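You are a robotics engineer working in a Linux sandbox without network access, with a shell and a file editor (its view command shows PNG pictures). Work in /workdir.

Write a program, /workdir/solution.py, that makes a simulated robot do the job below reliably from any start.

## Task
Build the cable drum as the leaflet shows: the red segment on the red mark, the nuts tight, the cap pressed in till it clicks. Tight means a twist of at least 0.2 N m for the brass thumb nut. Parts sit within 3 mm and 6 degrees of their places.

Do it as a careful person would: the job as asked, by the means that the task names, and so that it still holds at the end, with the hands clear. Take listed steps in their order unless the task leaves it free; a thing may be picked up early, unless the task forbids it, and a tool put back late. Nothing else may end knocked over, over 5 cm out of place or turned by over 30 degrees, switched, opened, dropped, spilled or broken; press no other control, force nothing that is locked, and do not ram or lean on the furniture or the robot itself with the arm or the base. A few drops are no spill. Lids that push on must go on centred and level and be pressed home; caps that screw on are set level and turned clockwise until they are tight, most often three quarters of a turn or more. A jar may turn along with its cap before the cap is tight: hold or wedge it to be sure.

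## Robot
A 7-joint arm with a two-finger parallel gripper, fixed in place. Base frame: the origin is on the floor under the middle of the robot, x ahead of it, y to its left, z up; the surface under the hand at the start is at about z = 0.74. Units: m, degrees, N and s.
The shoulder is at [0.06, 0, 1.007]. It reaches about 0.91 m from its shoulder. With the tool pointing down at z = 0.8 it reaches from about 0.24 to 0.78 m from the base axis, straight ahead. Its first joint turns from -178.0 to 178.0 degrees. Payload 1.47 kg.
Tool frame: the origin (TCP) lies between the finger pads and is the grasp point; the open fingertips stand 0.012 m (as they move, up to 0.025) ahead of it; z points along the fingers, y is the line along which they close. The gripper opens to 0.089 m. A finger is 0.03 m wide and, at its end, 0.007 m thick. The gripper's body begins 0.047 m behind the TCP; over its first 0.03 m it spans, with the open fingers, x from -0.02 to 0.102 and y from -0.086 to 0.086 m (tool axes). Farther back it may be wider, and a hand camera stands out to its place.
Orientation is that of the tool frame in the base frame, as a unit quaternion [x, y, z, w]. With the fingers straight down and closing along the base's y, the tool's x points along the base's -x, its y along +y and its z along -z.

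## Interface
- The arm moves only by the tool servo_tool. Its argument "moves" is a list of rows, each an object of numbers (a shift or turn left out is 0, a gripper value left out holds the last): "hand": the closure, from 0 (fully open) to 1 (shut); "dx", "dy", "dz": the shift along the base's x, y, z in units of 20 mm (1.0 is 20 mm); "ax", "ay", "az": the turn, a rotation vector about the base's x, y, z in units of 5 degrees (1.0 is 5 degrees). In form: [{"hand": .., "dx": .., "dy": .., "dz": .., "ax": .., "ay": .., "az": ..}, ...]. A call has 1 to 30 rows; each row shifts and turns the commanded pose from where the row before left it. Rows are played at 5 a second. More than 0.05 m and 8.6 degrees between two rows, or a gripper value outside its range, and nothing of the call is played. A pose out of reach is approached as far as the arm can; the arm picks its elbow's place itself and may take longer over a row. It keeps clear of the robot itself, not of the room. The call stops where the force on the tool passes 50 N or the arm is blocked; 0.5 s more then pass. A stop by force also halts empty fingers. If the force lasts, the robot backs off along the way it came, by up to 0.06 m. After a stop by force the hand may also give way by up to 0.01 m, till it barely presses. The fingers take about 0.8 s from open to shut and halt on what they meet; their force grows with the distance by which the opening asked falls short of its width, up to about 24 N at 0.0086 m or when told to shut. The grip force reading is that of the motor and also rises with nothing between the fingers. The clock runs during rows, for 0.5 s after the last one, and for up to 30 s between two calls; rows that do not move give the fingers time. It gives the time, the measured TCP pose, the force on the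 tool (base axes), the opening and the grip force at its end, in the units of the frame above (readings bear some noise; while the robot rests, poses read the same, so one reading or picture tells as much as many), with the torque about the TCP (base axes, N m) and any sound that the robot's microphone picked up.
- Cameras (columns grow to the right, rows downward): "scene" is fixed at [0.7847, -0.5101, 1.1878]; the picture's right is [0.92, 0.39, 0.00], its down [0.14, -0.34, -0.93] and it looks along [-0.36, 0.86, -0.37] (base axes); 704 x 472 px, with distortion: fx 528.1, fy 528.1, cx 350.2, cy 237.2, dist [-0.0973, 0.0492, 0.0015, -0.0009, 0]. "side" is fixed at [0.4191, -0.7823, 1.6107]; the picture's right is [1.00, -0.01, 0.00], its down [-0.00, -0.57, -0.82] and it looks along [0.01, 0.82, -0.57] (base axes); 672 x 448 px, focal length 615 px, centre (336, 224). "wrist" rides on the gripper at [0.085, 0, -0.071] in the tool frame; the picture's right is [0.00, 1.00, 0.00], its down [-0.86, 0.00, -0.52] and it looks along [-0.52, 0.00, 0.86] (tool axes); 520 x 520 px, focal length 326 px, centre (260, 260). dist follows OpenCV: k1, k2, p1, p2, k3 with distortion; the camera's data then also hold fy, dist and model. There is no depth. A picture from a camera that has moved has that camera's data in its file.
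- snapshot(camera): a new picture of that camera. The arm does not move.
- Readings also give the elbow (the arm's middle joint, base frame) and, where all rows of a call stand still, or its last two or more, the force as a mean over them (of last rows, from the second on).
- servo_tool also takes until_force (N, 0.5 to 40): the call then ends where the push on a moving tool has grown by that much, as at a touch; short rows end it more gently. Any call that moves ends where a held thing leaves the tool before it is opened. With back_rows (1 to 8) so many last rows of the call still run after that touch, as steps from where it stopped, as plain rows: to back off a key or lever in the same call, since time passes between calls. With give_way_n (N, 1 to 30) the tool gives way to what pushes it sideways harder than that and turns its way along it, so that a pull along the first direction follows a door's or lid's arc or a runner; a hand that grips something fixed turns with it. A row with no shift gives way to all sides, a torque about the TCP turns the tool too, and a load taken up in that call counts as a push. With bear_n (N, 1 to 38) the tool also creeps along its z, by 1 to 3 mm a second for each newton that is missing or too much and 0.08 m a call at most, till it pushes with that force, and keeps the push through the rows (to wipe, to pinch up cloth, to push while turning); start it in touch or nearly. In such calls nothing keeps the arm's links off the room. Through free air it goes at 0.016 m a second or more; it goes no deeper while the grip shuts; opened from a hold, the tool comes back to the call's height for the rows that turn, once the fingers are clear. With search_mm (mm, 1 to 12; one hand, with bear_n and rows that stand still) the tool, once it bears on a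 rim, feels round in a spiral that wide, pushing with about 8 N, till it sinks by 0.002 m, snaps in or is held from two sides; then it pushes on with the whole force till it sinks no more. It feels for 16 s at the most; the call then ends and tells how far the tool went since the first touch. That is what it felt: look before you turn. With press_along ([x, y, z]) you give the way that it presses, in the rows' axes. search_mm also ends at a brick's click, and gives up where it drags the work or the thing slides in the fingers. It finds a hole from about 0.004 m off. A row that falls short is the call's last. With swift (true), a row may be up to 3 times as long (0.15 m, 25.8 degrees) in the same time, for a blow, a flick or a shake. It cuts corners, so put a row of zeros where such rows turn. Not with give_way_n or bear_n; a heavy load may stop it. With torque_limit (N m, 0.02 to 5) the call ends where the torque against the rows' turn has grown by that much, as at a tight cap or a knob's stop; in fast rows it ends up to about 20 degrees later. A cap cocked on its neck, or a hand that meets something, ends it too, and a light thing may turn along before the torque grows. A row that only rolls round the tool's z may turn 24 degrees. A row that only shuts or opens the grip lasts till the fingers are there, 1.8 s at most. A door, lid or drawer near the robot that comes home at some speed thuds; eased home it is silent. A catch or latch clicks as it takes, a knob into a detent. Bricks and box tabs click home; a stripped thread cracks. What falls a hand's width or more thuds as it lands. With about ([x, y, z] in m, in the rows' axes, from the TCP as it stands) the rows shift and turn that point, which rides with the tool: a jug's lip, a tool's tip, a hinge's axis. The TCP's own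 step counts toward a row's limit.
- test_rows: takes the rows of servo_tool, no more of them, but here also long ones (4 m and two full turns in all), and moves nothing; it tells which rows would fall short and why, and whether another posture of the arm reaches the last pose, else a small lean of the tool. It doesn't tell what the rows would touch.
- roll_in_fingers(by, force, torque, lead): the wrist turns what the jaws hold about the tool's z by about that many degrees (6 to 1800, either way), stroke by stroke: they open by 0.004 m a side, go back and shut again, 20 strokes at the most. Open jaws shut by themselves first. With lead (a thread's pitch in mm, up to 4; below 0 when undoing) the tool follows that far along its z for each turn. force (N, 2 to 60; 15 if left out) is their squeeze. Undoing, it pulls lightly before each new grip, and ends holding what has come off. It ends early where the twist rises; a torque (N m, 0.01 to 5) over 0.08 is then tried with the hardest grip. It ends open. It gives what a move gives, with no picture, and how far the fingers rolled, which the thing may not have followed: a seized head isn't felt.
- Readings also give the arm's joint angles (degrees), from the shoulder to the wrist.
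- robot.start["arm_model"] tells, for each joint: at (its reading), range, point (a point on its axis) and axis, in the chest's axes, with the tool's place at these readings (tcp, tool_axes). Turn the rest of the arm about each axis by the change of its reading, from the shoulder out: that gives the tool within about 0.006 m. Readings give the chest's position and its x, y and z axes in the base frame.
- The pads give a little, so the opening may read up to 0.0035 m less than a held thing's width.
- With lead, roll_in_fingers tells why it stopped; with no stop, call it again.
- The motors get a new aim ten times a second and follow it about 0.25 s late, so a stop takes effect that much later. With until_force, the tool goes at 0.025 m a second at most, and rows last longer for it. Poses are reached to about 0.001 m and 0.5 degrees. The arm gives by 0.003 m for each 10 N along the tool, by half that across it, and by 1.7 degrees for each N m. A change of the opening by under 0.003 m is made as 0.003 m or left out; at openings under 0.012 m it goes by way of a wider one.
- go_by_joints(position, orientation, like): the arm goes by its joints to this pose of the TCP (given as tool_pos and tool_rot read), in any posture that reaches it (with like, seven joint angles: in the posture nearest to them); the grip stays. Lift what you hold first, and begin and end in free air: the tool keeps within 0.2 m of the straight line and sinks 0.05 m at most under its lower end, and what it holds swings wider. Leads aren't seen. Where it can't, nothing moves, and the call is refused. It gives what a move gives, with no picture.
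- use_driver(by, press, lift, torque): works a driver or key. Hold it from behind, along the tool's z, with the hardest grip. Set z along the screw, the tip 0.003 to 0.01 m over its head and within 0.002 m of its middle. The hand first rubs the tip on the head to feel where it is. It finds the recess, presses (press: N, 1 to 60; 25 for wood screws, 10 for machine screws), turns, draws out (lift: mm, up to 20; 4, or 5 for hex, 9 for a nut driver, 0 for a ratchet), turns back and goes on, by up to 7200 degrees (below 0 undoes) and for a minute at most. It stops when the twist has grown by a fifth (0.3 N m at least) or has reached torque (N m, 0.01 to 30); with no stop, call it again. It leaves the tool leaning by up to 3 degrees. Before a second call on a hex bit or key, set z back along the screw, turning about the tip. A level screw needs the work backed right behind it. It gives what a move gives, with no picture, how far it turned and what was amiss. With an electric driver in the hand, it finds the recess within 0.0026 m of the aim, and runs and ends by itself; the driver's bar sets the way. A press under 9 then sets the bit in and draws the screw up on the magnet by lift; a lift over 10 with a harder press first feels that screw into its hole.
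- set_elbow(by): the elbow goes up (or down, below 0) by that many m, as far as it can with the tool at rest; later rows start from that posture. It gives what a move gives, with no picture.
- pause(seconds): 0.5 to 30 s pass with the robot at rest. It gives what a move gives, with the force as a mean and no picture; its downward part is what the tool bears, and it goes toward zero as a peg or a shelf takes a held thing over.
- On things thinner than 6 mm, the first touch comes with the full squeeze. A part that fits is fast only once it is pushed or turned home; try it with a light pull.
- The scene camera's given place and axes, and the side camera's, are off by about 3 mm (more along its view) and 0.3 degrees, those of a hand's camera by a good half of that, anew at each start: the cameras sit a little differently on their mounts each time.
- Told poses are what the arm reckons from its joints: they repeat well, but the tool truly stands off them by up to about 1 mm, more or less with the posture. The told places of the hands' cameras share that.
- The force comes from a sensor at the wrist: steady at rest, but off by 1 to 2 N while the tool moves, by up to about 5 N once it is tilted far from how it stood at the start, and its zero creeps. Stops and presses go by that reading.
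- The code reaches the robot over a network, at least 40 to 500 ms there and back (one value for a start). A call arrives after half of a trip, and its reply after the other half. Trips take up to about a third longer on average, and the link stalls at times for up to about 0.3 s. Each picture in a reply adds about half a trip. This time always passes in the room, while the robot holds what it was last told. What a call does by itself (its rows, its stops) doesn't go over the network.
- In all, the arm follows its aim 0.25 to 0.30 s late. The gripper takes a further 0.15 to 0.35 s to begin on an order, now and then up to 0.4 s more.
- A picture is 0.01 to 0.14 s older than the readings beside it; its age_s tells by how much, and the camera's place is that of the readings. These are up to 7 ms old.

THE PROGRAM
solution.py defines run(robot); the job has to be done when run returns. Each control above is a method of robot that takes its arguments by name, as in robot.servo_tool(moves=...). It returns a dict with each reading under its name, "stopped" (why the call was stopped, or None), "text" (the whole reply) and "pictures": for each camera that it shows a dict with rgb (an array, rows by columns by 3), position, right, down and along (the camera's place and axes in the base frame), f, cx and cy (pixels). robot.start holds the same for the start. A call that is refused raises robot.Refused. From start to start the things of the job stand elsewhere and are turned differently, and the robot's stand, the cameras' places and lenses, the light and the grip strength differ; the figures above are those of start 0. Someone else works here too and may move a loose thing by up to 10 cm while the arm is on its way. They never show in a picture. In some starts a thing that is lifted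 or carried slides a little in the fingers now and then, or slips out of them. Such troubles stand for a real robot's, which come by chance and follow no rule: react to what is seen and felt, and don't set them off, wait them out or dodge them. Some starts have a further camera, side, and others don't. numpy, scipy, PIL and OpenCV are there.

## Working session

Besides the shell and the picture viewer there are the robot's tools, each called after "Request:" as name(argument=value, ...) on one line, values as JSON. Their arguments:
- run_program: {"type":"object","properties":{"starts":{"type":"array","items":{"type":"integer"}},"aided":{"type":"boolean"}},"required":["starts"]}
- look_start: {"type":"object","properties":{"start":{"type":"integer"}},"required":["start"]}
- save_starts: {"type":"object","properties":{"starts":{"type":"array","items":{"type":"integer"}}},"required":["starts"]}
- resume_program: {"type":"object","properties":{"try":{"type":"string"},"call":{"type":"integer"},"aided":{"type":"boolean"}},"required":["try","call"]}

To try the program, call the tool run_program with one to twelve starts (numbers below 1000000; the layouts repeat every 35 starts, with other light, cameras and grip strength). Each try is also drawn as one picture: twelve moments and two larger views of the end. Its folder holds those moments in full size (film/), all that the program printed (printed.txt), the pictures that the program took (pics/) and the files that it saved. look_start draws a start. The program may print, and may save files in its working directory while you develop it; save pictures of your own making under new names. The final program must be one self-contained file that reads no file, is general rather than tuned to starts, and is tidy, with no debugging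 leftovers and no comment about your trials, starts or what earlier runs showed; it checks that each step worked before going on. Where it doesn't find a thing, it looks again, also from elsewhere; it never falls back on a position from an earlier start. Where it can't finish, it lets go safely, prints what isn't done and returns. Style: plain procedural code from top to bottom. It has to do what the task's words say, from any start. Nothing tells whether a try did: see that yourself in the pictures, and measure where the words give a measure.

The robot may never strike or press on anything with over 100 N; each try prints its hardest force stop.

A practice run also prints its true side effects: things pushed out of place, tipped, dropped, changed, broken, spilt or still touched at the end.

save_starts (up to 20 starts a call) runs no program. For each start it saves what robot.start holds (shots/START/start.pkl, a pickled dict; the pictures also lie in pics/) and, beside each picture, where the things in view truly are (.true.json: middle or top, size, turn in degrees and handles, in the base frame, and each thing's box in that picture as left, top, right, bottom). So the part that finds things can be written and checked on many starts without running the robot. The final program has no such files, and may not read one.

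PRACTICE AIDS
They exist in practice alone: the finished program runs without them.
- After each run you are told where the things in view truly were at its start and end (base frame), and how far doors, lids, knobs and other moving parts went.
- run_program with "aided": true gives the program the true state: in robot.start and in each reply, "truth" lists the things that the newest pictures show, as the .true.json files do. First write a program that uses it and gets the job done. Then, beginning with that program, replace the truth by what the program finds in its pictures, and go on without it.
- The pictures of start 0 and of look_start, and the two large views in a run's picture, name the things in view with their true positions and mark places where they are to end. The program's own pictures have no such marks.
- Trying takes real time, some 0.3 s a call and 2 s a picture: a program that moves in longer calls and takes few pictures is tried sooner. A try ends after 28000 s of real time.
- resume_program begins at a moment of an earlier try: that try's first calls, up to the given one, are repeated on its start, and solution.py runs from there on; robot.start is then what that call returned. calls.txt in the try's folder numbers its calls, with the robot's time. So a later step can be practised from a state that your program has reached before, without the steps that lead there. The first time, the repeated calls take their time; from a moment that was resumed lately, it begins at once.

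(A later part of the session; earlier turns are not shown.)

Request:
run_program(starts=[610856,491453,361316,535041,672612,520791,415732,344823,285975,207209,802710,913577])

```text
start 610856: the program ran to its end; ended at 1290 s after 553 calls; force stops 0; side effects: none; picture: runs/046_start610856/film.png
truly, at the start (base frame, m): red rim segment middle [0.425, 0.503, 0.765], turned -43.0 degrees; white rim segment middle [0.305, 0.606, 0.765], turned 135.0 degrees; white rim segment middle [0.482, 0.56, 0.765], turned -47.0 degrees; white rim segment middle [0.394, 0.727, 0.764], turned -121.0 degrees; white rim segment middle [0.369, 0.447, 0.765], turned -44.0 degrees; white rim segment middle [0.246, 0.562, 0.765], turned -177.0 degrees; top drum cheek middle [0.758, 0.206, 0.771], turned -45.0 degrees; spacer sleeve middle [0.366, 0.568, 0.766], turned 17.0 degrees; spacer sleeve middle [0.499, 0.239, 0.766], turned 54.0 degrees; spacer sleeve middle [0.344, 0.364, 0.748], turned -46.0 degrees; anchor pin middle [0.717, 0.052, 0.776], turned -45.0 degrees; brass thumb nut middle [0.396, 0.3, 0.752], turned 136.0 degrees; brass thumb nut middle [0.569, 0.201, 0.761], turned -45.0 degrees; brass thumb nut middle [0.611, 0.158, 0.761], turned -45.0 degrees; shaft cap middle [0.663, 0.104, 0.763], turned -45.0 degrees; drum hub middle [0.578, 0.387, 0.798], turned -45.0 degrees
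truly, at the end (base frame, m): red rim segment middle [0.522, 0.332, 0.799], turned -45.0 degrees; white rim segment middle [0.558, 0.462, 0.799], turned -166.0 degrees; white rim segment middle [0.634, 0.441, 0.799], turned 134.0 degrees; white rim segment middle [0.502, 0.407, 0.799], turned -105.0 degrees; white rim segment middle [0.653, 0.366, 0.799], turned 75.0 degrees; white rim segment middle [0.598, 0.311, 0.799], turned 14.0 degrees; top drum cheek middle [0.578, 0.386, 0.822], turned -46.0 degrees; spacer sleeve middle [0.592, 0.439, 0.8], turned 89.0 degrees; spacer sleeve middle [0.616, 0.348, 0.8], turned -27.0 degrees; spacer sleeve middle [0.526, 0.373, 0.8], turned 76.0 degrees; anchor pin middle [0.519, 0.329, 0.811], turned -45.0 degrees; brass thumb nut middle [0.592, 0.439, 0.824], turned -52.0 degrees; brass thumb nut middle [0.526, 0.373, 0.824], turned -39.0 degrees; brass thumb nut middle [0.616, 0.348, 0.824], turned -57.0 degrees; shaft cap middle [0.578, 0.386, 0.844], turned -15.0 degrees; drum hub middle [0.578, 0.386, 0.798], turned -45.0 degrees
The white rim segment did not go in and was put down again.
The nut is tight at 0.30 N m.
The nut is tight at 0.26 N m.
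The brass thumb nut slipped out of the fingers and is searched for.
The nut is tight at 0.26 N m.
The drum is built.

start 491453: the program ran to its end; ended at 1185 s after 536 calls; force stops 0; side effects: none; picture: runs/046_start491453/film.png
truly, at the start (base frame, m): red rim segment middle [0.355, 0.503, 0.765], turned -43.0 degrees; white rim segment middle [0.229, 0.664, 0.763], turned -39.0 degrees; white rim segment middle [0.411, 0.56, 0.765], turned -47.0 degrees; white rim segment middle [0.381, 0.708, 0.755], turned 143.0 degrees; white rim segment middle [0.298, 0.447, 0.765], turned -44.0 degrees; white rim segment middle [0.198, 0.6, 0.765], turned 133.0 degrees; top drum cheek middle [0.687, 0.206, 0.771], turned -45.0 degrees; spacer sleeve middle [0.243, 0.439, 0.766], turned 13.0 degrees; spacer sleeve middle [0.2, 0.48, 0.766], turned -168.0 degrees; spacer sleeve middle [0.315, 0.308, 0.748], turned -43.0 degrees; anchor pin middle [0.646, 0.052, 0.776], turned -45.0 degrees; brass thumb nut middle [0.423, 0.223, 0.752], turned -35.0 degrees; brass thumb nut middle [0.276, 0.39, 0.761], turned 176.0 degrees; brass thumb nut middle [0.382, 0.304, 0.761], turned 20.0 degrees; shaft cap middle [0.566, 0.142, 0.763], turned -34.0 degrees
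truly, at the end (base frame, m): red rim segment middle [0.452, 0.332, 0.799], turned -45.0 degrees; white rim segment middle [0.583, 0.366, 0.799], turned 75.0 degrees; white rim segment middle [0.564, 0.442, 0.799], turned 135.0 degrees; white rim segment middle [0.432, 0.407, 0.799], turned 75.0 degrees; white rim segment middle [0.528, 0.311, 0.799], turned 15.0 degrees; white rim segment middle [0.488, 0.463, 0.799], turned -165.0 degrees; top drum cheek middle [0.508, 0.387, 0.822], turned -45.0 degrees; spacer sleeve middle [0.546, 0.348, 0.8], turned -48.0 degrees; spacer sleeve middle [0.522, 0.439, 0.8], turned -93.0 degrees; spacer sleeve middle [0.455, 0.373, 0.8], turned -74.0 degrees; anchor pin middle [0.448, 0.328, 0.811], turned -30.0 degrees; brass thumb nut middle [0.522, 0.439, 0.824], turned 106.0 degrees; brass thumb nut middle [0.546, 0.348, 0.824], turned 170.0 degrees; brass thumb nut middle [0.455, 0.373, 0.824], turned 13.0 degrees; shaft cap middle [0.508, 0.387, 0.844], turned -18.0 degrees; drum hub middle [0.508, 0.387, 0.798], turned -45.0 degrees
The nut is tight at 0.28 N m.
The nut is tight at 0.27 N m.
The nut is tight at 0.28 N m.
The drum is built.

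start 361316: the program ran to its end; ended at 1092 s after 493 calls; force stops 0; side effects: none; picture: runs/046_start361316/film.png
truly, at the start (base frame, m): red rim segment middle [0.355, 0.362, 0.765], turned -43.0 degrees; white rim segment middle [0.264, 0.452, 0.765], turned -48.0 degrees; white rim segment middle [0.411, 0.418, 0.765], turned -47.0 degrees; white rim segment middle [0.286, 0.542, 0.765], turned -25.0 degrees; white rim segment middle [0.298, 0.305, 0.765], turned -44.0 degrees; white rim segment middle [0.143, 0.403, 0.765], turned -155.0 degrees; top drum cheek middle [0.687, 0.065, 0.771], turned -45.0 degrees; spacer sleeve middle [0.394, 0.525, 0.748], turned 138.0 degrees; spacer sleeve middle [0.376, 0.182, 0.766], turned -45.0 degrees; spacer sleeve middle [0.221, 0.406, 0.766], turned -119.0 degrees; anchor pin middle [0.646, -0.089, 0.776], turned -45.0 degrees; brass thumb nut middle [0.291, 0.215, 0.752], turned 7.0 degrees; brass thumb nut middle [0.498, 0.059, 0.761], turned -45.0 degrees; brass thumb nut middle [0.443, 0.087, 0.761], turned 79.0 degrees; shaft cap middle [0.601, -0.047, 0.763], turned -114.0 degrees
truly, at the end (base frame, m): red rim segment middle [0.451, 0.19, 0.799], turned -45.0 degrees; white rim segment middle [0.487, 0.321, 0.799], turned -166.0 degrees; white rim segment middle [0.563, 0.3, 0.799], turned 134.0 degrees; white rim segment middle [0.582, 0.225, 0.799], turned 75.0 degrees; white rim segment middle [0.527, 0.169, 0.799], turned 15.0 degrees; white rim segment middle [0.431, 0.266, 0.799], turned -105.0 degrees; top drum cheek middle [0.507, 0.245, 0.822], turned -45.0 degrees; spacer sleeve middle [0.455, 0.232, 0.8], turned 165.0 degrees; spacer sleeve middle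 [0.544, 0.207, 0.8], turned 90.0 degrees; spacer sleeve middle [0.521, 0.297, 0.8], turned 166.0 degrees; anchor pin middle [0.448, 0.186, 0.811], turned -30.0 degrees; brass thumb nut middle [0.521, 0.297, 0.824], turned 33.0 degrees; brass thumb nut middle [0.545, 0.207, 0.824], turned -52.0 degrees; brass thumb nut middle [0.455, 0.231, 0.824], turned 72.0 degrees; shaft cap middle [0.507, 0.245, 0.844], turned -114.0 degrees; drum hub middle [0.507, 0.245, 0.798], turned -45.0 degrees
The nut is tight at 0.25 N m.
The nut is tight at 0.27 N m.
The nut is tight at 0.26 N m.
The drum is built.

start 535041: the program ran to its end; ended at 1170 s after 551 calls; force stops 0; side effects: none; picture: runs/046_start535041/film.png
truly, at the start (base frame, m): red rim segment middle [0.355, 0.362, 0.765], turned -43.0 degrees; white rim segment middle [0.187, 0.333, 0.765], turned 135.0 degrees; white rim segment middle [0.411, 0.418, 0.765], turned -47.0 degrees; white rim segment middle [0.273, 0.478, 0.765], turned -161.0 degrees; white rim segment middle [0.298, 0.305, 0.765], turned -44.0 degrees; white rim segment middle [0.208, 0.396, 0.765], turned -46.0 degrees; top drum cheek middle [0.687, 0.065, 0.771], turned -45.0 degrees; spacer sleeve middle [0.333, 0.151, 0.748], turned 135.0 degrees; spacer sleeve middle [0.301, 0.233, 0.766], turned -86.0 degrees; spacer sleeve middle [0.345, 0.138, 0.748], turned -45.0 degrees; anchor pin middle [0.646, -0.089, 0.776], turned -45.0 degrees; brass thumb nut middle [0.455, 0.102, 0.761], turned -45.0 degrees; brass thumb nut middle [0.482, 0.04, 0.761], turned 78.0 degrees; brass thumb nut middle [0.675, -0.115, 0.761], turned -64.0 degrees; shaft cap middle [0.592, -0.038, 0.763], turned -45.0 degrees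; drum hub middle [0.507, 0.245, 0.798], turned -45.0 degrees
truly, at the end (base frame, m): red rim segment middle [0.452, 0.19, 0.799], turned -45.0 degrees; white rim segment middle [0.527, 0.17, 0.799], turned 15.0 degrees; white rim segment middle [0.563, 0.301, 0.799], turned 134.0 degrees; white rim segment middle [0.583, 0.225, 0.799], turned 74.0 degrees; white rim segment middle [0.432, 0.266, 0.799], turned -105.0 degrees; white rim segment middle [0.487, 0.321, 0.799], turned -165.0 degrees; top drum cheek middle [0.508, 0.245, 0.822], turned -45.0 degrees; spacer sleeve middle [0.546, 0.207, 0.8], turned 83.0 degrees; spacer sleeve middle [0.521, 0.298, 0.8], turned -57.0 degrees; spacer sleeve middle [0.454, 0.231, 0.8], turned -47.0 degrees; anchor pin middle [0.449, 0.187, 0.811], turned -45.0 degrees; brass thumb nut middle [0.455, 0.232, 0.824], turned -69.0 degrees; brass thumb nut middle [0.545, 0.207, 0.824], turned 83.0 degrees; brass thumb nut middle [0.521, 0.298, 0.824], turned -74.0 degrees; shaft cap middle [0.507, 0.245, 0.844], turned -45.0 degrees; drum hub middle [0.507, 0.245, 0.798], turned -45.0 degrees
The nut is tight at 0.29 N m.
The nut is tight at 0.28 N m.
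The nut is tight at 0.26 N m.
The drum is built.

start 672612: the program ran to its end; ended at 1093 s after 530 calls; force stops 0; side effects: none; picture: runs/046_start672612/film.png
truly, at the start (base frame, m): red rim segment middle [0.446, 0.481, 0.765], turned -28.0 degrees; white rim segment middle [0.302, 0.614, 0.752], turned 36.0 degrees; white rim segment middle [0.518, 0.524, 0.765], turned -47.0 degrees; white rim segment middle [0.454, 0.69, 0.752], turned -39.0 degrees; white rim segment middle [0.404, 0.411, 0.765], turned -44.0 degrees; white rim segment middle [0.341, 0.401, 0.765], turned 145.0 degrees; top drum cheek middle [0.793, 0.171, 0.771], turned -45.0 degrees; spacer sleeve middle [0.262, 0.525, 0.766], turned 109.0 degrees; spacer sleeve middle [0.432, 0.269, 0.748], turned -42.0 degrees; spacer sleeve middle [0.518, 0.251, 0.766], turned -45.0 degrees; anchor pin middle [0.709, 0.061, 0.774], turned 104.0 degrees; brass thumb nut middle [0.561, 0.208, 0.761], turned -45.0 degrees; brass thumb nut middle [0.562, 0.123, 0.748], turned -151.0 degrees; brass thumb nut middle [0.646, 0.123, 0.761], turned -45.0 degrees; shaft cap middle [0.677, 0.095, 0.763], turned 137.0 degrees; brown closet door middle [-0.332, 0.294, 1.021], turned to 0.0 degrees (shut 0.0, open 95.0)
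truly, at the end (base frame, m): red rim segment middle [0.558, 0.296, 0.799], turned -45.0 degrees; white rim segment middle [0.634, 0.275, 0.799], turned 15.0 degrees; white rim segment middle [0.669, 0.406, 0.799], turned 135.0 degrees; white rim segment middle [0.537, 0.371, 0.799], turned -105.0 degrees; white rim segment middle [0.593, 0.427, 0.799], turned -165.0 degrees; white rim segment middle [0.689, 0.33, 0.799], turned 75.0 degrees; top drum cheek middle [0.613, 0.351, 0.822], turned -46.0 degrees; spacer sleeve middle [0.628, 0.403, 0.8], turned -160.0 degrees; spacer sleeve middle [0.652, 0.312, 0.8], turned -67.0 degrees; spacer sleeve middle [0.562, 0.337, 0.8], turned -75.0 degrees; anchor pin middle [0.554, 0.293, 0.811], turned 105.0 degrees; brass thumb nut middle [0.651, 0.313, 0.824], turned -54.0 degrees; brass thumb nut middle [0.628, 0.403, 0.824], turned -50.0 degrees; brass thumb nut middle [0.561, 0.337, 0.824], turned -10.0 degrees; shaft cap middle [0.613, 0.351, 0.844], turned 152.0 degrees; drum hub middle [0.613, 0.351, 0.798], turned -45.0 degrees
truly, parts that move: brown closet door turns from 0 (shut) to 95 (open) degrees: 0 at the start, 0 to 0 on the way, 0 at the end
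The nut is tight at 0.26 N m.
The nut is tight at 0.25 N m.
The nut is tight at 0.28 N m.
The drum is built.

start 520791: the program ran to its end; ended at 1224 s after 550 calls; force stops 0; side effects: none; picture: runs/046_start520791/film.png
truly, at the start (base frame, m): red rim segment middle [0.39, 0.326, 0.765], turned -43.0 degrees; white rim segment middle [0.33, 0.426, 0.765], turned -142.0 degrees; white rim segment middle [0.447, 0.383, 0.765], turned -47.0 degrees; white rim segment middle [0.361, 0.559, 0.761], turned 100.0 degrees; white rim segment middle [0.333, 0.27, 0.765], turned -44.0 degrees; white rim segment middle [0.208, 0.394, 0.765], turned -88.0 degrees; top drum cheek middle [0.723, 0.03, 0.771], turned -45.0 degrees; spacer sleeve middle [0.374, 0.183, 0.766], turned -45.0 degrees; spacer sleeve middle [0.411, 0.146, 0.766], turned -45.0 degrees; spacer sleeve middle [0.585, -0.019, 0.766], turned -64.0 degrees; anchor pin middle [0.682, -0.125, 0.776], turned -45.0 degrees; brass thumb nut middle [0.455, 0.12, 0.761], turned -135.0 degrees; brass thumb nut middle [0.475, 0.026, 0.752], turned -44.0 degrees; brass thumb nut middle [0.567, -0.064, 0.751], turned -54.0 degrees; shaft cap middle [0.643, -0.096, 0.763], turned -142.0 degrees; drum hub middle [0.542, 0.21, 0.798], turned -45.0 degrees
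truly, at the end (base frame, m): red rim segment middle [0.487, 0.154, 0.799], turned -45.0 degrees; white rim segment middle [0.522, 0.285, 0.799], turned -165.0 degrees; white rim segment middle [0.598, 0.265, 0.799], turned 135.0 degrees; white rim segment middle [0.466, 0.23, 0.799], turned -105.0 degrees; white rim segment middle [0.618, 0.189, 0.799], turned 75.0 degrees; white rim segment middle [0.563, 0.134, 0.799], turned 15.0 degrees; top drum cheek middle [0.542, 0.21, 0.822], turned -45.0 degrees; spacer sleeve middle [0.49, 0.195, 0.8], turned -45.0 degrees; spacer sleeve middle [0.556, 0.261, 0.8], turned -135.0 degrees; spacer sleeve middle [0.58, 0.171, 0.8], turned 88.0 degrees; anchor pin middle [0.682, -0.125, 0.776], turned -45.0 degrees; brass thumb nut middle [0.49, 0.195, 0.824], turned -144.0 degrees; brass thumb nut middle [0.318, 0.403, 0.766], turned -30.0 degrees; brass thumb nut middle [0.58, 0.171, 0.824], turned -26.0 degrees; shaft cap middle [0.643, -0.096, 0.763], turned -142.0 degrees
The nut is tight at 0.29 N m.
The brass thumb nut slipped out of the fingers and is searched for.
The nut is tight at 0.26 N m.
Not done: still to be built in: brass thumb nut, anchor pin, shaft cap.

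start 415732: the program ran to its end; ended at 1161 s after 568 calls; force stops 0; side effects: none; picture: runs/046_start415732/film.png
truly, at the start (base frame, m): red rim segment middle [0.284, 0.503, 0.765], turned -43.0 degrees; white rim segment middle [0.187, 0.658, 0.765], turned -18.0 degrees; white rim segment middle [0.341, 0.56, 0.765], turned -47.0 degrees; white rim segment middle [0.256, 0.732, 0.763], turned 83.0 degrees; white rim segment middle [0.227, 0.447, 0.765], turned -44.0 degrees; white rim segment middle [0.156, 0.506, 0.765], turned 18.0 degrees; top drum cheek middle [0.617, 0.206, 0.771], turned -45.0 degrees; spacer sleeve middle [0.042, 0.552, 0.748], turned 46.0 degrees; spacer sleeve middle [0.202, 0.391, 0.766], turned -10.0 degrees; spacer sleeve middle [0.342, 0.286, 0.766], turned -45.0 degrees; anchor pin middle [0.576, 0.052, 0.776], turned -45.0 degrees; brass thumb nut middle [0.359, 0.233, 0.761], turned 133.0 degrees; brass thumb nut middle [0.432, 0.186, 0.761], turned -112.0 degrees; brass thumb nut middle [0.45, 0.105, 0.752], turned -37.0 degrees; shaft cap middle [0.527, 0.084, 0.763], turned 60.0 degrees
truly, at the end (base frame, m): red rim segment middle [0.381, 0.332, 0.799], turned -45.0 degrees; white rim segment middle [0.492, 0.442, 0.799], turned 134.0 degrees; white rim segment middle [0.513, 0.366, 0.799], turned 75.0 degrees; white rim segment middle [0.457, 0.311, 0.799], turned 14.0 degrees; white rim segment middle [0.361, 0.407, 0.799], turned -105.0 degrees; white rim segment middle [0.417, 0.463, 0.799], turned -165.0 degrees; top drum cheek middle [0.437, 0.387, 0.822], turned -45.0 degrees; spacer sleeve middle [0.475, 0.348, 0.8], turned 119.0 degrees; spacer sleeve middle [0.385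, 0.373, 0.8], turned -9.0 degrees; spacer sleeve middle [0.451, 0.439, 0.8], turned 0.0 degrees; anchor pin middle [0.378, 0.328, 0.811], turned 0.0 degrees; brass thumb nut middle [0.475, 0.348, 0.824], turned 140.0 degrees; brass thumb nut middle [0.385, 0.373, 0.824], turned -104.0 degrees; brass thumb nut middle [0.451, 0.439, 0.824], turned -3.0 degrees; shaft cap middle [0.437, 0.387, 0.844], turned 60.0 degrees; drum hub middle [0.437, 0.387, 0.798], turned -45.0 degrees
The nut is tight at 0.25 N m.
The nut is tight at 0.26 N m.
The nut is tight at 0.26 N m.
The drum is built.

start 344823: the program ran to its end; ended at 1346 s after 560 calls; force stops 0; side effects: none; picture: runs/046_start344823/film.png
truly, at the start (base frame, m): red rim segment middle [0.284, 0.433, 0.765], turned -43.0 degrees; white rim segment middle [0.198, 0.548, 0.765], turned 138.0 degrees; white rim segment middle [0.341, 0.489, 0.765], turned -47.0 degrees; white rim segment middle [0.234, 0.617, 0.765], turned -180.0 degrees; white rim segment middle [0.227, 0.376, 0.765], turned -44.0 degrees; white rim segment middle [0.111, 0.511, 0.765], turned 14.0 degrees; top drum cheek middle [0.617, 0.136, 0.771], turned -45.0 degrees; spacer sleeve middle [0.135, 0.346, 0.748], turned -42.0 degrees; spacer sleeve middle [0.305, 0.252, 0.766], turned -45.0 degrees; spacer sleeve middle [0.303, 0.185, 0.748], turned 133.0 degrees; anchor pin middle [0.577, -0.039, 0.775], turned -83.0 degrees; brass thumb nut middle [0.385, 0.172, 0.761], turned -45.0 degrees; brass thumb nut middle [0.446, 0.12, 0.761], turned -49.0 degrees; brass thumb nut middle [0.47, 0.088, 0.761], turned -45.0 degrees; shaft cap middle [0.538, 0.012, 0.763], turned 161.0 degrees; drum hub middle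 [0.436, 0.316, 0.798], turned -45.0 degrees
truly, at the end (base frame, m): red rim segment middle [0.381, 0.26, 0.799], turned -45.0 degrees; white rim segment middle [0.417, 0.392, 0.799], turned -165.0 degrees; white rim segment middle [0.493, 0.371, 0.799], turned 135.0 degrees; white rim segment middle [0.457, 0.24, 0.799], turned 15.0 degrees; white rim segment middle [0.512, 0.295, 0.799], turned 75.0 degrees; white rim segment middle [0.361, 0.336, 0.799], turned -105.0 degrees; top drum cheek middle [0.437, 0.316, 0.822], turned -45.0 degrees; spacer sleeve middle [0.475, 0.278, 0.8], turned 30.0 degrees; spacer sleeve middle [0.451, 0.368, 0.8], turned -30.0 degrees; spacer sleeve middle [0.384, 0.302, 0.8], turned -174.0 degrees; anchor pin middle [0.378, 0.257, 0.811], turned -61.0 degrees; brass thumb nut middle [0.385, 0.302, 0.824], turned -84.0 degrees; brass thumb nut middle [0.451, 0.368, 0.824], turned -71.0 degrees; brass thumb nut middle [0.475, 0.277, 0.824], turned -53.0 degrees; shaft cap middle [0.437, 0.316, 0.844], turned 177.0 degrees; drum hub middle [0.437, 0.316, 0.798], turned -45.0 degrees
The nut is tight at 0.27 N m.
The nut is tight at 0.25 N m.
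The nut is tight at 0.28 N m.
The drum is built.

start 285975: the program ran to its end; ended at 1137 s after 530 calls; force stops 0; side effects: none; picture: runs/046_start285975/film.png
truly, at the start (base frame, m): red rim segment middle [0.461, 0.468, 0.765], turned -43.0 degrees; white rim segment middle [0.363, 0.658, 0.761], turned 17.0 degrees; white rim segment middle [0.518, 0.524, 0.765], turned -47.0 degrees; white rim segment middle [0.451, 0.589, 0.765], turned -115.0 degrees; white rim segment middle [0.404, 0.411, 0.765], turned -44.0 degrees; white rim segment middle [0.305, 0.481, 0.765], turned 101.0 degrees; top drum cheek middle [0.793, 0.171, 0.771], turned -45.0 degrees; spacer sleeve middle [0.198, 0.511, 0.748], turned -76.0 degrees; spacer sleeve middle [0.382, 0.313, 0.748], turned 135.0 degrees; spacer sleeve middle [0.609, 0.108, 0.752], turned 49.0 degrees; anchor pin middle [0.772, 0.014, 0.776], turned 95.0 degrees; brass thumb nut middle [0.459, 0.279, 0.761], turned 40.0 degrees; brass thumb nut middle [0.602, 0.179, 0.761], turned 153.0 degrees; brass thumb nut middle [0.646, 0.123, 0.761], turned -45.0 degrees; shaft cap middle [0.698, 0.068, 0.763], turned -45.0 degrees
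truly, at the end (base frame, m): red rim segment middle [0.558, 0.296, 0.799], turned -45.0 degrees; white rim segment middle [0.537, 0.371, 0.799], turned -105.0 degrees; white rim segment middle [0.668, 0.406, 0.799], turned 135.0 degrees; white rim segment middle [0.633, 0.276, 0.799], turned 15.0 degrees; white rim segment middle [0.593, 0.427, 0.799], turned -165.0 degrees; white rim segment middle [0.689, 0.331, 0.799], turned 75.0 degrees; top drum cheek middle [0.613, 0.352, 0.822], turned -45.0 degrees; spacer sleeve middle [0.561, 0.337, 0.8], turned 164.0 degrees; spacer sleeve middle [0.651, 0.313, 0.8], turned -179.0 degrees; spacer sleeve middle [0.627, 0.403, 0.8], turned 64.0 degrees; anchor pin middle [0.554, 0.293, 0.811], turned 73.0 degrees; brass thumb nut middle [0.627, 0.403, 0.824], turned 34.0 degrees; brass thumb nut middle [0.561, 0.337, 0.824], turned 174.0 degrees; brass thumb nut middle [0.651, 0.313, 0.824], turned -57.0 degrees; shaft cap middle [0.613, 0.351, 0.844], turned -45.0 degrees; drum hub middle [0.613, 0.351, 0.798], turned -45.0 degrees
The nut is tight at 0.30 N m.
The nut is tight at 0.27 N m.
The nut is tight at 0.26 N m.
The drum is built.

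start 207209: the program ran to its end; ended at 1237 s after 487 calls; force stops 0; side effects: none; picture: runs/046_start207209/film.png
truly, at the start (base frame, m): red rim segment middle [0.425, 0.503, 0.765], turned -43.0 degrees; white rim segment middle [0.358, 0.6, 0.765], turned -23.0 degrees; white rim segment middle [0.482, 0.56, 0.765], turned -47.0 degrees; white rim segment middle [0.416, 0.676, 0.765], turned -120.0 degrees; white rim segment middle [0.369, 0.447, 0.765], turned -44.0 degrees; white rim segment middle [0.219, 0.48, 0.752], turned 137.0 degrees; top drum cheek middle [0.758, 0.206, 0.771], turned -45.0 degrees; spacer sleeve middle [0.318, 0.4, 0.752], turned 47.0 degrees; spacer sleeve middle [0.327, 0.542, 0.766], turned -29.0 degrees; spacer sleeve middle [0.383, 0.313, 0.748], turned -46.0 degrees; anchor pin middle [0.703, 0.068, 0.774], turned -105.0 degrees; brass thumb nut middle [0.526, 0.243, 0.761], turned -45.0 degrees; brass thumb nut middle [0.569, 0.201, 0.761], turned -45.0 degrees; brass thumb nut middle [0.611, 0.158, 0.761], turned -45.0 degrees; shaft cap middle [0.638, 0.12, 0.763], turned -126.0 degrees; drum hub middle [0.578, 0.387, 0.798], turned -45.0 degrees
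truly, at the end (base frame, m): red rim segment middle [0.523, 0.332, 0.799], turned -45.0 degrees; white rim segment middle [0.634, 0.442, 0.799], turned 135.0 degrees; white rim segment middle [0.654, 0.366, 0.799], turned 75.0 degrees; white rim segment middle [0.558, 0.463, 0.799], turned -166.0 degrees; white rim segment middle [0.598, 0.311, 0.799], turned 15.0 degrees; white rim segment middle [0.503, 0.408, 0.799], turned -105.0 degrees; top drum cheek middle [0.579, 0.387, 0.822], turned -45.0 degrees; spacer sleeve middle [0.617, 0.348, 0.8], turned -28.0 degrees; spacer sleeve middle [0.592, 0.439, 0.8], turned 45.0 degrees; spacer sleeve middle [0.526, 0.373, 0.8], turned 32.0 degrees; anchor pin middle [0.52, 0.328, 0.811], turned -92.0 degrees; brass thumb nut middle [0.593, 0.439, 0.824], turned -54.0 degrees; brass thumb nut middle [0.526, 0.373, 0.824], turned -23.0 degrees; brass thumb nut middle [0.617, 0.349, 0.824], turned -55.0 degrees; shaft cap middle [0.578, 0.387, 0.844], turned -126.0 degrees; drum hub middle [0.578, 0.387, 0.798], turned -45.0 degrees
The nut is tight at 0.28 N m.
The nut is tight at 0.26 N m.
The nut is tight at 0.25 N m.
The drum is built.

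start 802710: the program ran to its end; ended at 1055 s after 507 calls; force stops 0; side effects: none; picture: runs/046_start802710/film.png
truly, at the start (base frame, m): red rim segment middle [0.461, 0.468, 0.765], turned -43.0 degrees; white rim segment middle [0.359, 0.567, 0.765], turned -80.0 degrees; white rim segment middle [0.518, 0.524, 0.765], turned -47.0 degrees; white rim segment middle [0.413, 0.712, 0.758], turned 39.0 degrees; white rim segment middle [0.404, 0.411, 0.765], turned -44.0 degrees; white rim segment middle [0.28, 0.477, 0.765], turned 1.0 degrees; top drum cheek middle [0.793, 0.171, 0.771], turned -45.0 degrees; spacer sleeve middle [0.376, 0.342, 0.752], turned 178.0 degrees; spacer sleeve middle [0.496, 0.222, 0.752], turned -98.0 degrees; spacer sleeve middle [0.518, 0.251, 0.766], turned -45.0 degrees; anchor pin middle [0.768, 0.0, 0.774], turned 170.0 degrees; brass thumb nut middle [0.525, 0.193, 0.752], turned -168.0 degrees; brass thumb nut middle [0.604, 0.165, 0.761], turned -45.0 degrees; brass thumb nut middle [0.641, 0.132, 0.761], turned -137.0 degrees; shaft cap middle [0.698, 0.068, 0.763], turned -45.0 degrees; drum hub middle [0.613, 0.351, 0.798], turned -45.0 degrees
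truly, at the end (base frame, m): red rim segment middle [0.558, 0.296, 0.799], turned -45.0 degrees; white rim segment middle [0.689, 0.331, 0.799], turned 75.0 degrees; white rim segment middle [0.669, 0.406, 0.799], turned 135.0 degrees; white rim segment middle [0.538, 0.372, 0.799], turned -105.0 degrees; white rim segment middle [0.593, 0.427, 0.799], turned -165.0 degrees; white rim segment middle [0.633, 0.275, 0.799], turned 15.0 degrees; top drum cheek middle [0.614, 0.351, 0.822], turned -45.0 degrees; spacer sleeve middle [0.652, 0.313, 0.8], turned 88.0 degrees; spacer sleeve middle [0.561, 0.337, 0.8], turned -110.0 degrees; spacer sleeve middle [0.628, 0.404, 0.8], turned -45.0 degrees; anchor pin middle [0.555, 0.293, 0.811], turned 169.0 degrees; brass thumb nut middle [0.628, 0.403, 0.824], turned -24.0 degrees; brass thumb nut middle [0.561, 0.337, 0.824], turned -10.0 degrees; brass thumb nut middle [0.651, 0.313, 0.824], turned -145.0 degrees; shaft cap middle [0.613, 0.351, 0.844], turned -31.0 degrees; drum hub middle [0.613, 0.351, 0.798], turned -45.0 degrees
The nut is tight at 0.30 N m.
The nut is tight at 0.30 N m.
The nut is tight at 0.26 N m.
The drum is built.

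start 913577: the program ran to its end; ended at 1331 s after 629 calls; force stops 0; side effects: none; picture: runs/046_start913577/film.png
truly, at the start (base frame, m): red rim segment middle [0.39, 0.539, 0.765], turned -43.0 degrees; white rim segment middle [0.172, 0.56, 0.765], turned 149.0 degrees; white rim segment middle [0.447, 0.595, 0.765], turned -47.0 degrees; white rim segment middle [0.392, 0.726, 0.765], turned 56.0 degrees; white rim segment middle [0.334, 0.482, 0.765], turned -44.0 degrees; white rim segment middle [0.243, 0.572, 0.765], turned -46.0 degrees; top drum cheek middle [0.723, 0.242, 0.771], turned -45.0 degrees; spacer sleeve middle [0.303, 0.646, 0.766], turned -97.0 degrees; spacer sleeve middle [0.191, 0.644, 0.748], turned 45.0 degrees; spacer sleeve middle [0.448, 0.322, 0.766], turned -45.0 degrees; anchor pin middle [0.682, 0.088, 0.776], turned -45.0 degrees; brass thumb nut middle [0.491, 0.278, 0.761], turned -45.0 degrees; brass thumb nut middle [0.386, 0.323, 0.752], turned 134.0 degrees; brass thumb nut middle [0.562, 0.193, 0.761], turned 46.0 degrees; shaft cap middle [0.627, 0.139, 0.763], turned -45.0 degrees
truly, at the end (base frame, m): red rim segment middle [0.487, 0.367, 0.799], turned -45.0 degrees; white rim segment middle [0.522, 0.497, 0.799], turned -165.0 degrees; white rim segment middle [0.598, 0.477, 0.799], turned 135.0 degrees; white rim segment middle [0.467, 0.442, 0.799], turned -104.0 degrees; white rim segment middle [0.618, 0.401, 0.799], turned 75.0 degrees; white rim segment middle [0.562, 0.346, 0.799], turned 15.0 degrees; top drum cheek middle [0.543, 0.422, 0.822], turned -45.0 degrees; spacer sleeve middle [0.581, 0.384, 0.8], turned 173.0 degrees; spacer sleeve middle [0.557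, 0.474, 0.8], turned -1.0 degrees; anchor pin middle [0.484, 0.364, 0.811], turned 0.0 degrees; brass thumb nut middle [0.49, 0.408, 0.824], turned -24.0 degrees; brass thumb nut middle [0.557, 0.474, 0.824], turned -164.0 degrees; brass thumb nut middle [0.581, 0.384, 0.824], turned -44.0 degrees; shaft cap middle [0.542, 0.422, 0.844], turned -30.0 degrees; drum hub middle [0.542, 0.422, 0.798], turned -45.0 degrees; drum parts board middle [0.521, 0.401, 0.76], turned -45.0 degrees
The red rim segment slipped out of the fingers and is searched for.
The brass thumb nut slipped out of the fingers and is searched for.
The nut is tight at 0.26 N m.
The nut is tight at 0.27 N m.
The nut is tight at 0.26 N m.
The drum is built.
```

```bash
cd /workdir && cmp solution.py final_046.py.txt && echo same && ls runs | tail -15 && ls runs/046_start520791 && cat runs/046_start520791/printed.txt | tail -30 && ls runs/046_start520791/pics | wc -l
```

```text
same
043_start427
044_start397
045_start388
046_start207209
046_start285975
046_start344823
046_start361316
046_start415732
046_start491453
046_start520791
046_start535041
046_start610856
046_start672612
046_start802710
046_start913577
calls.txt
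film
film.png
pics
printed.txt
solution.py
The nut is tight at 0.29 N m.
The brass thumb nut slipped out of the fingers and is searched for.
The nut is tight at 0.26 N m.
Not done: still to be built in: brass thumb nut, anchor pin, shaft cap.
286
```

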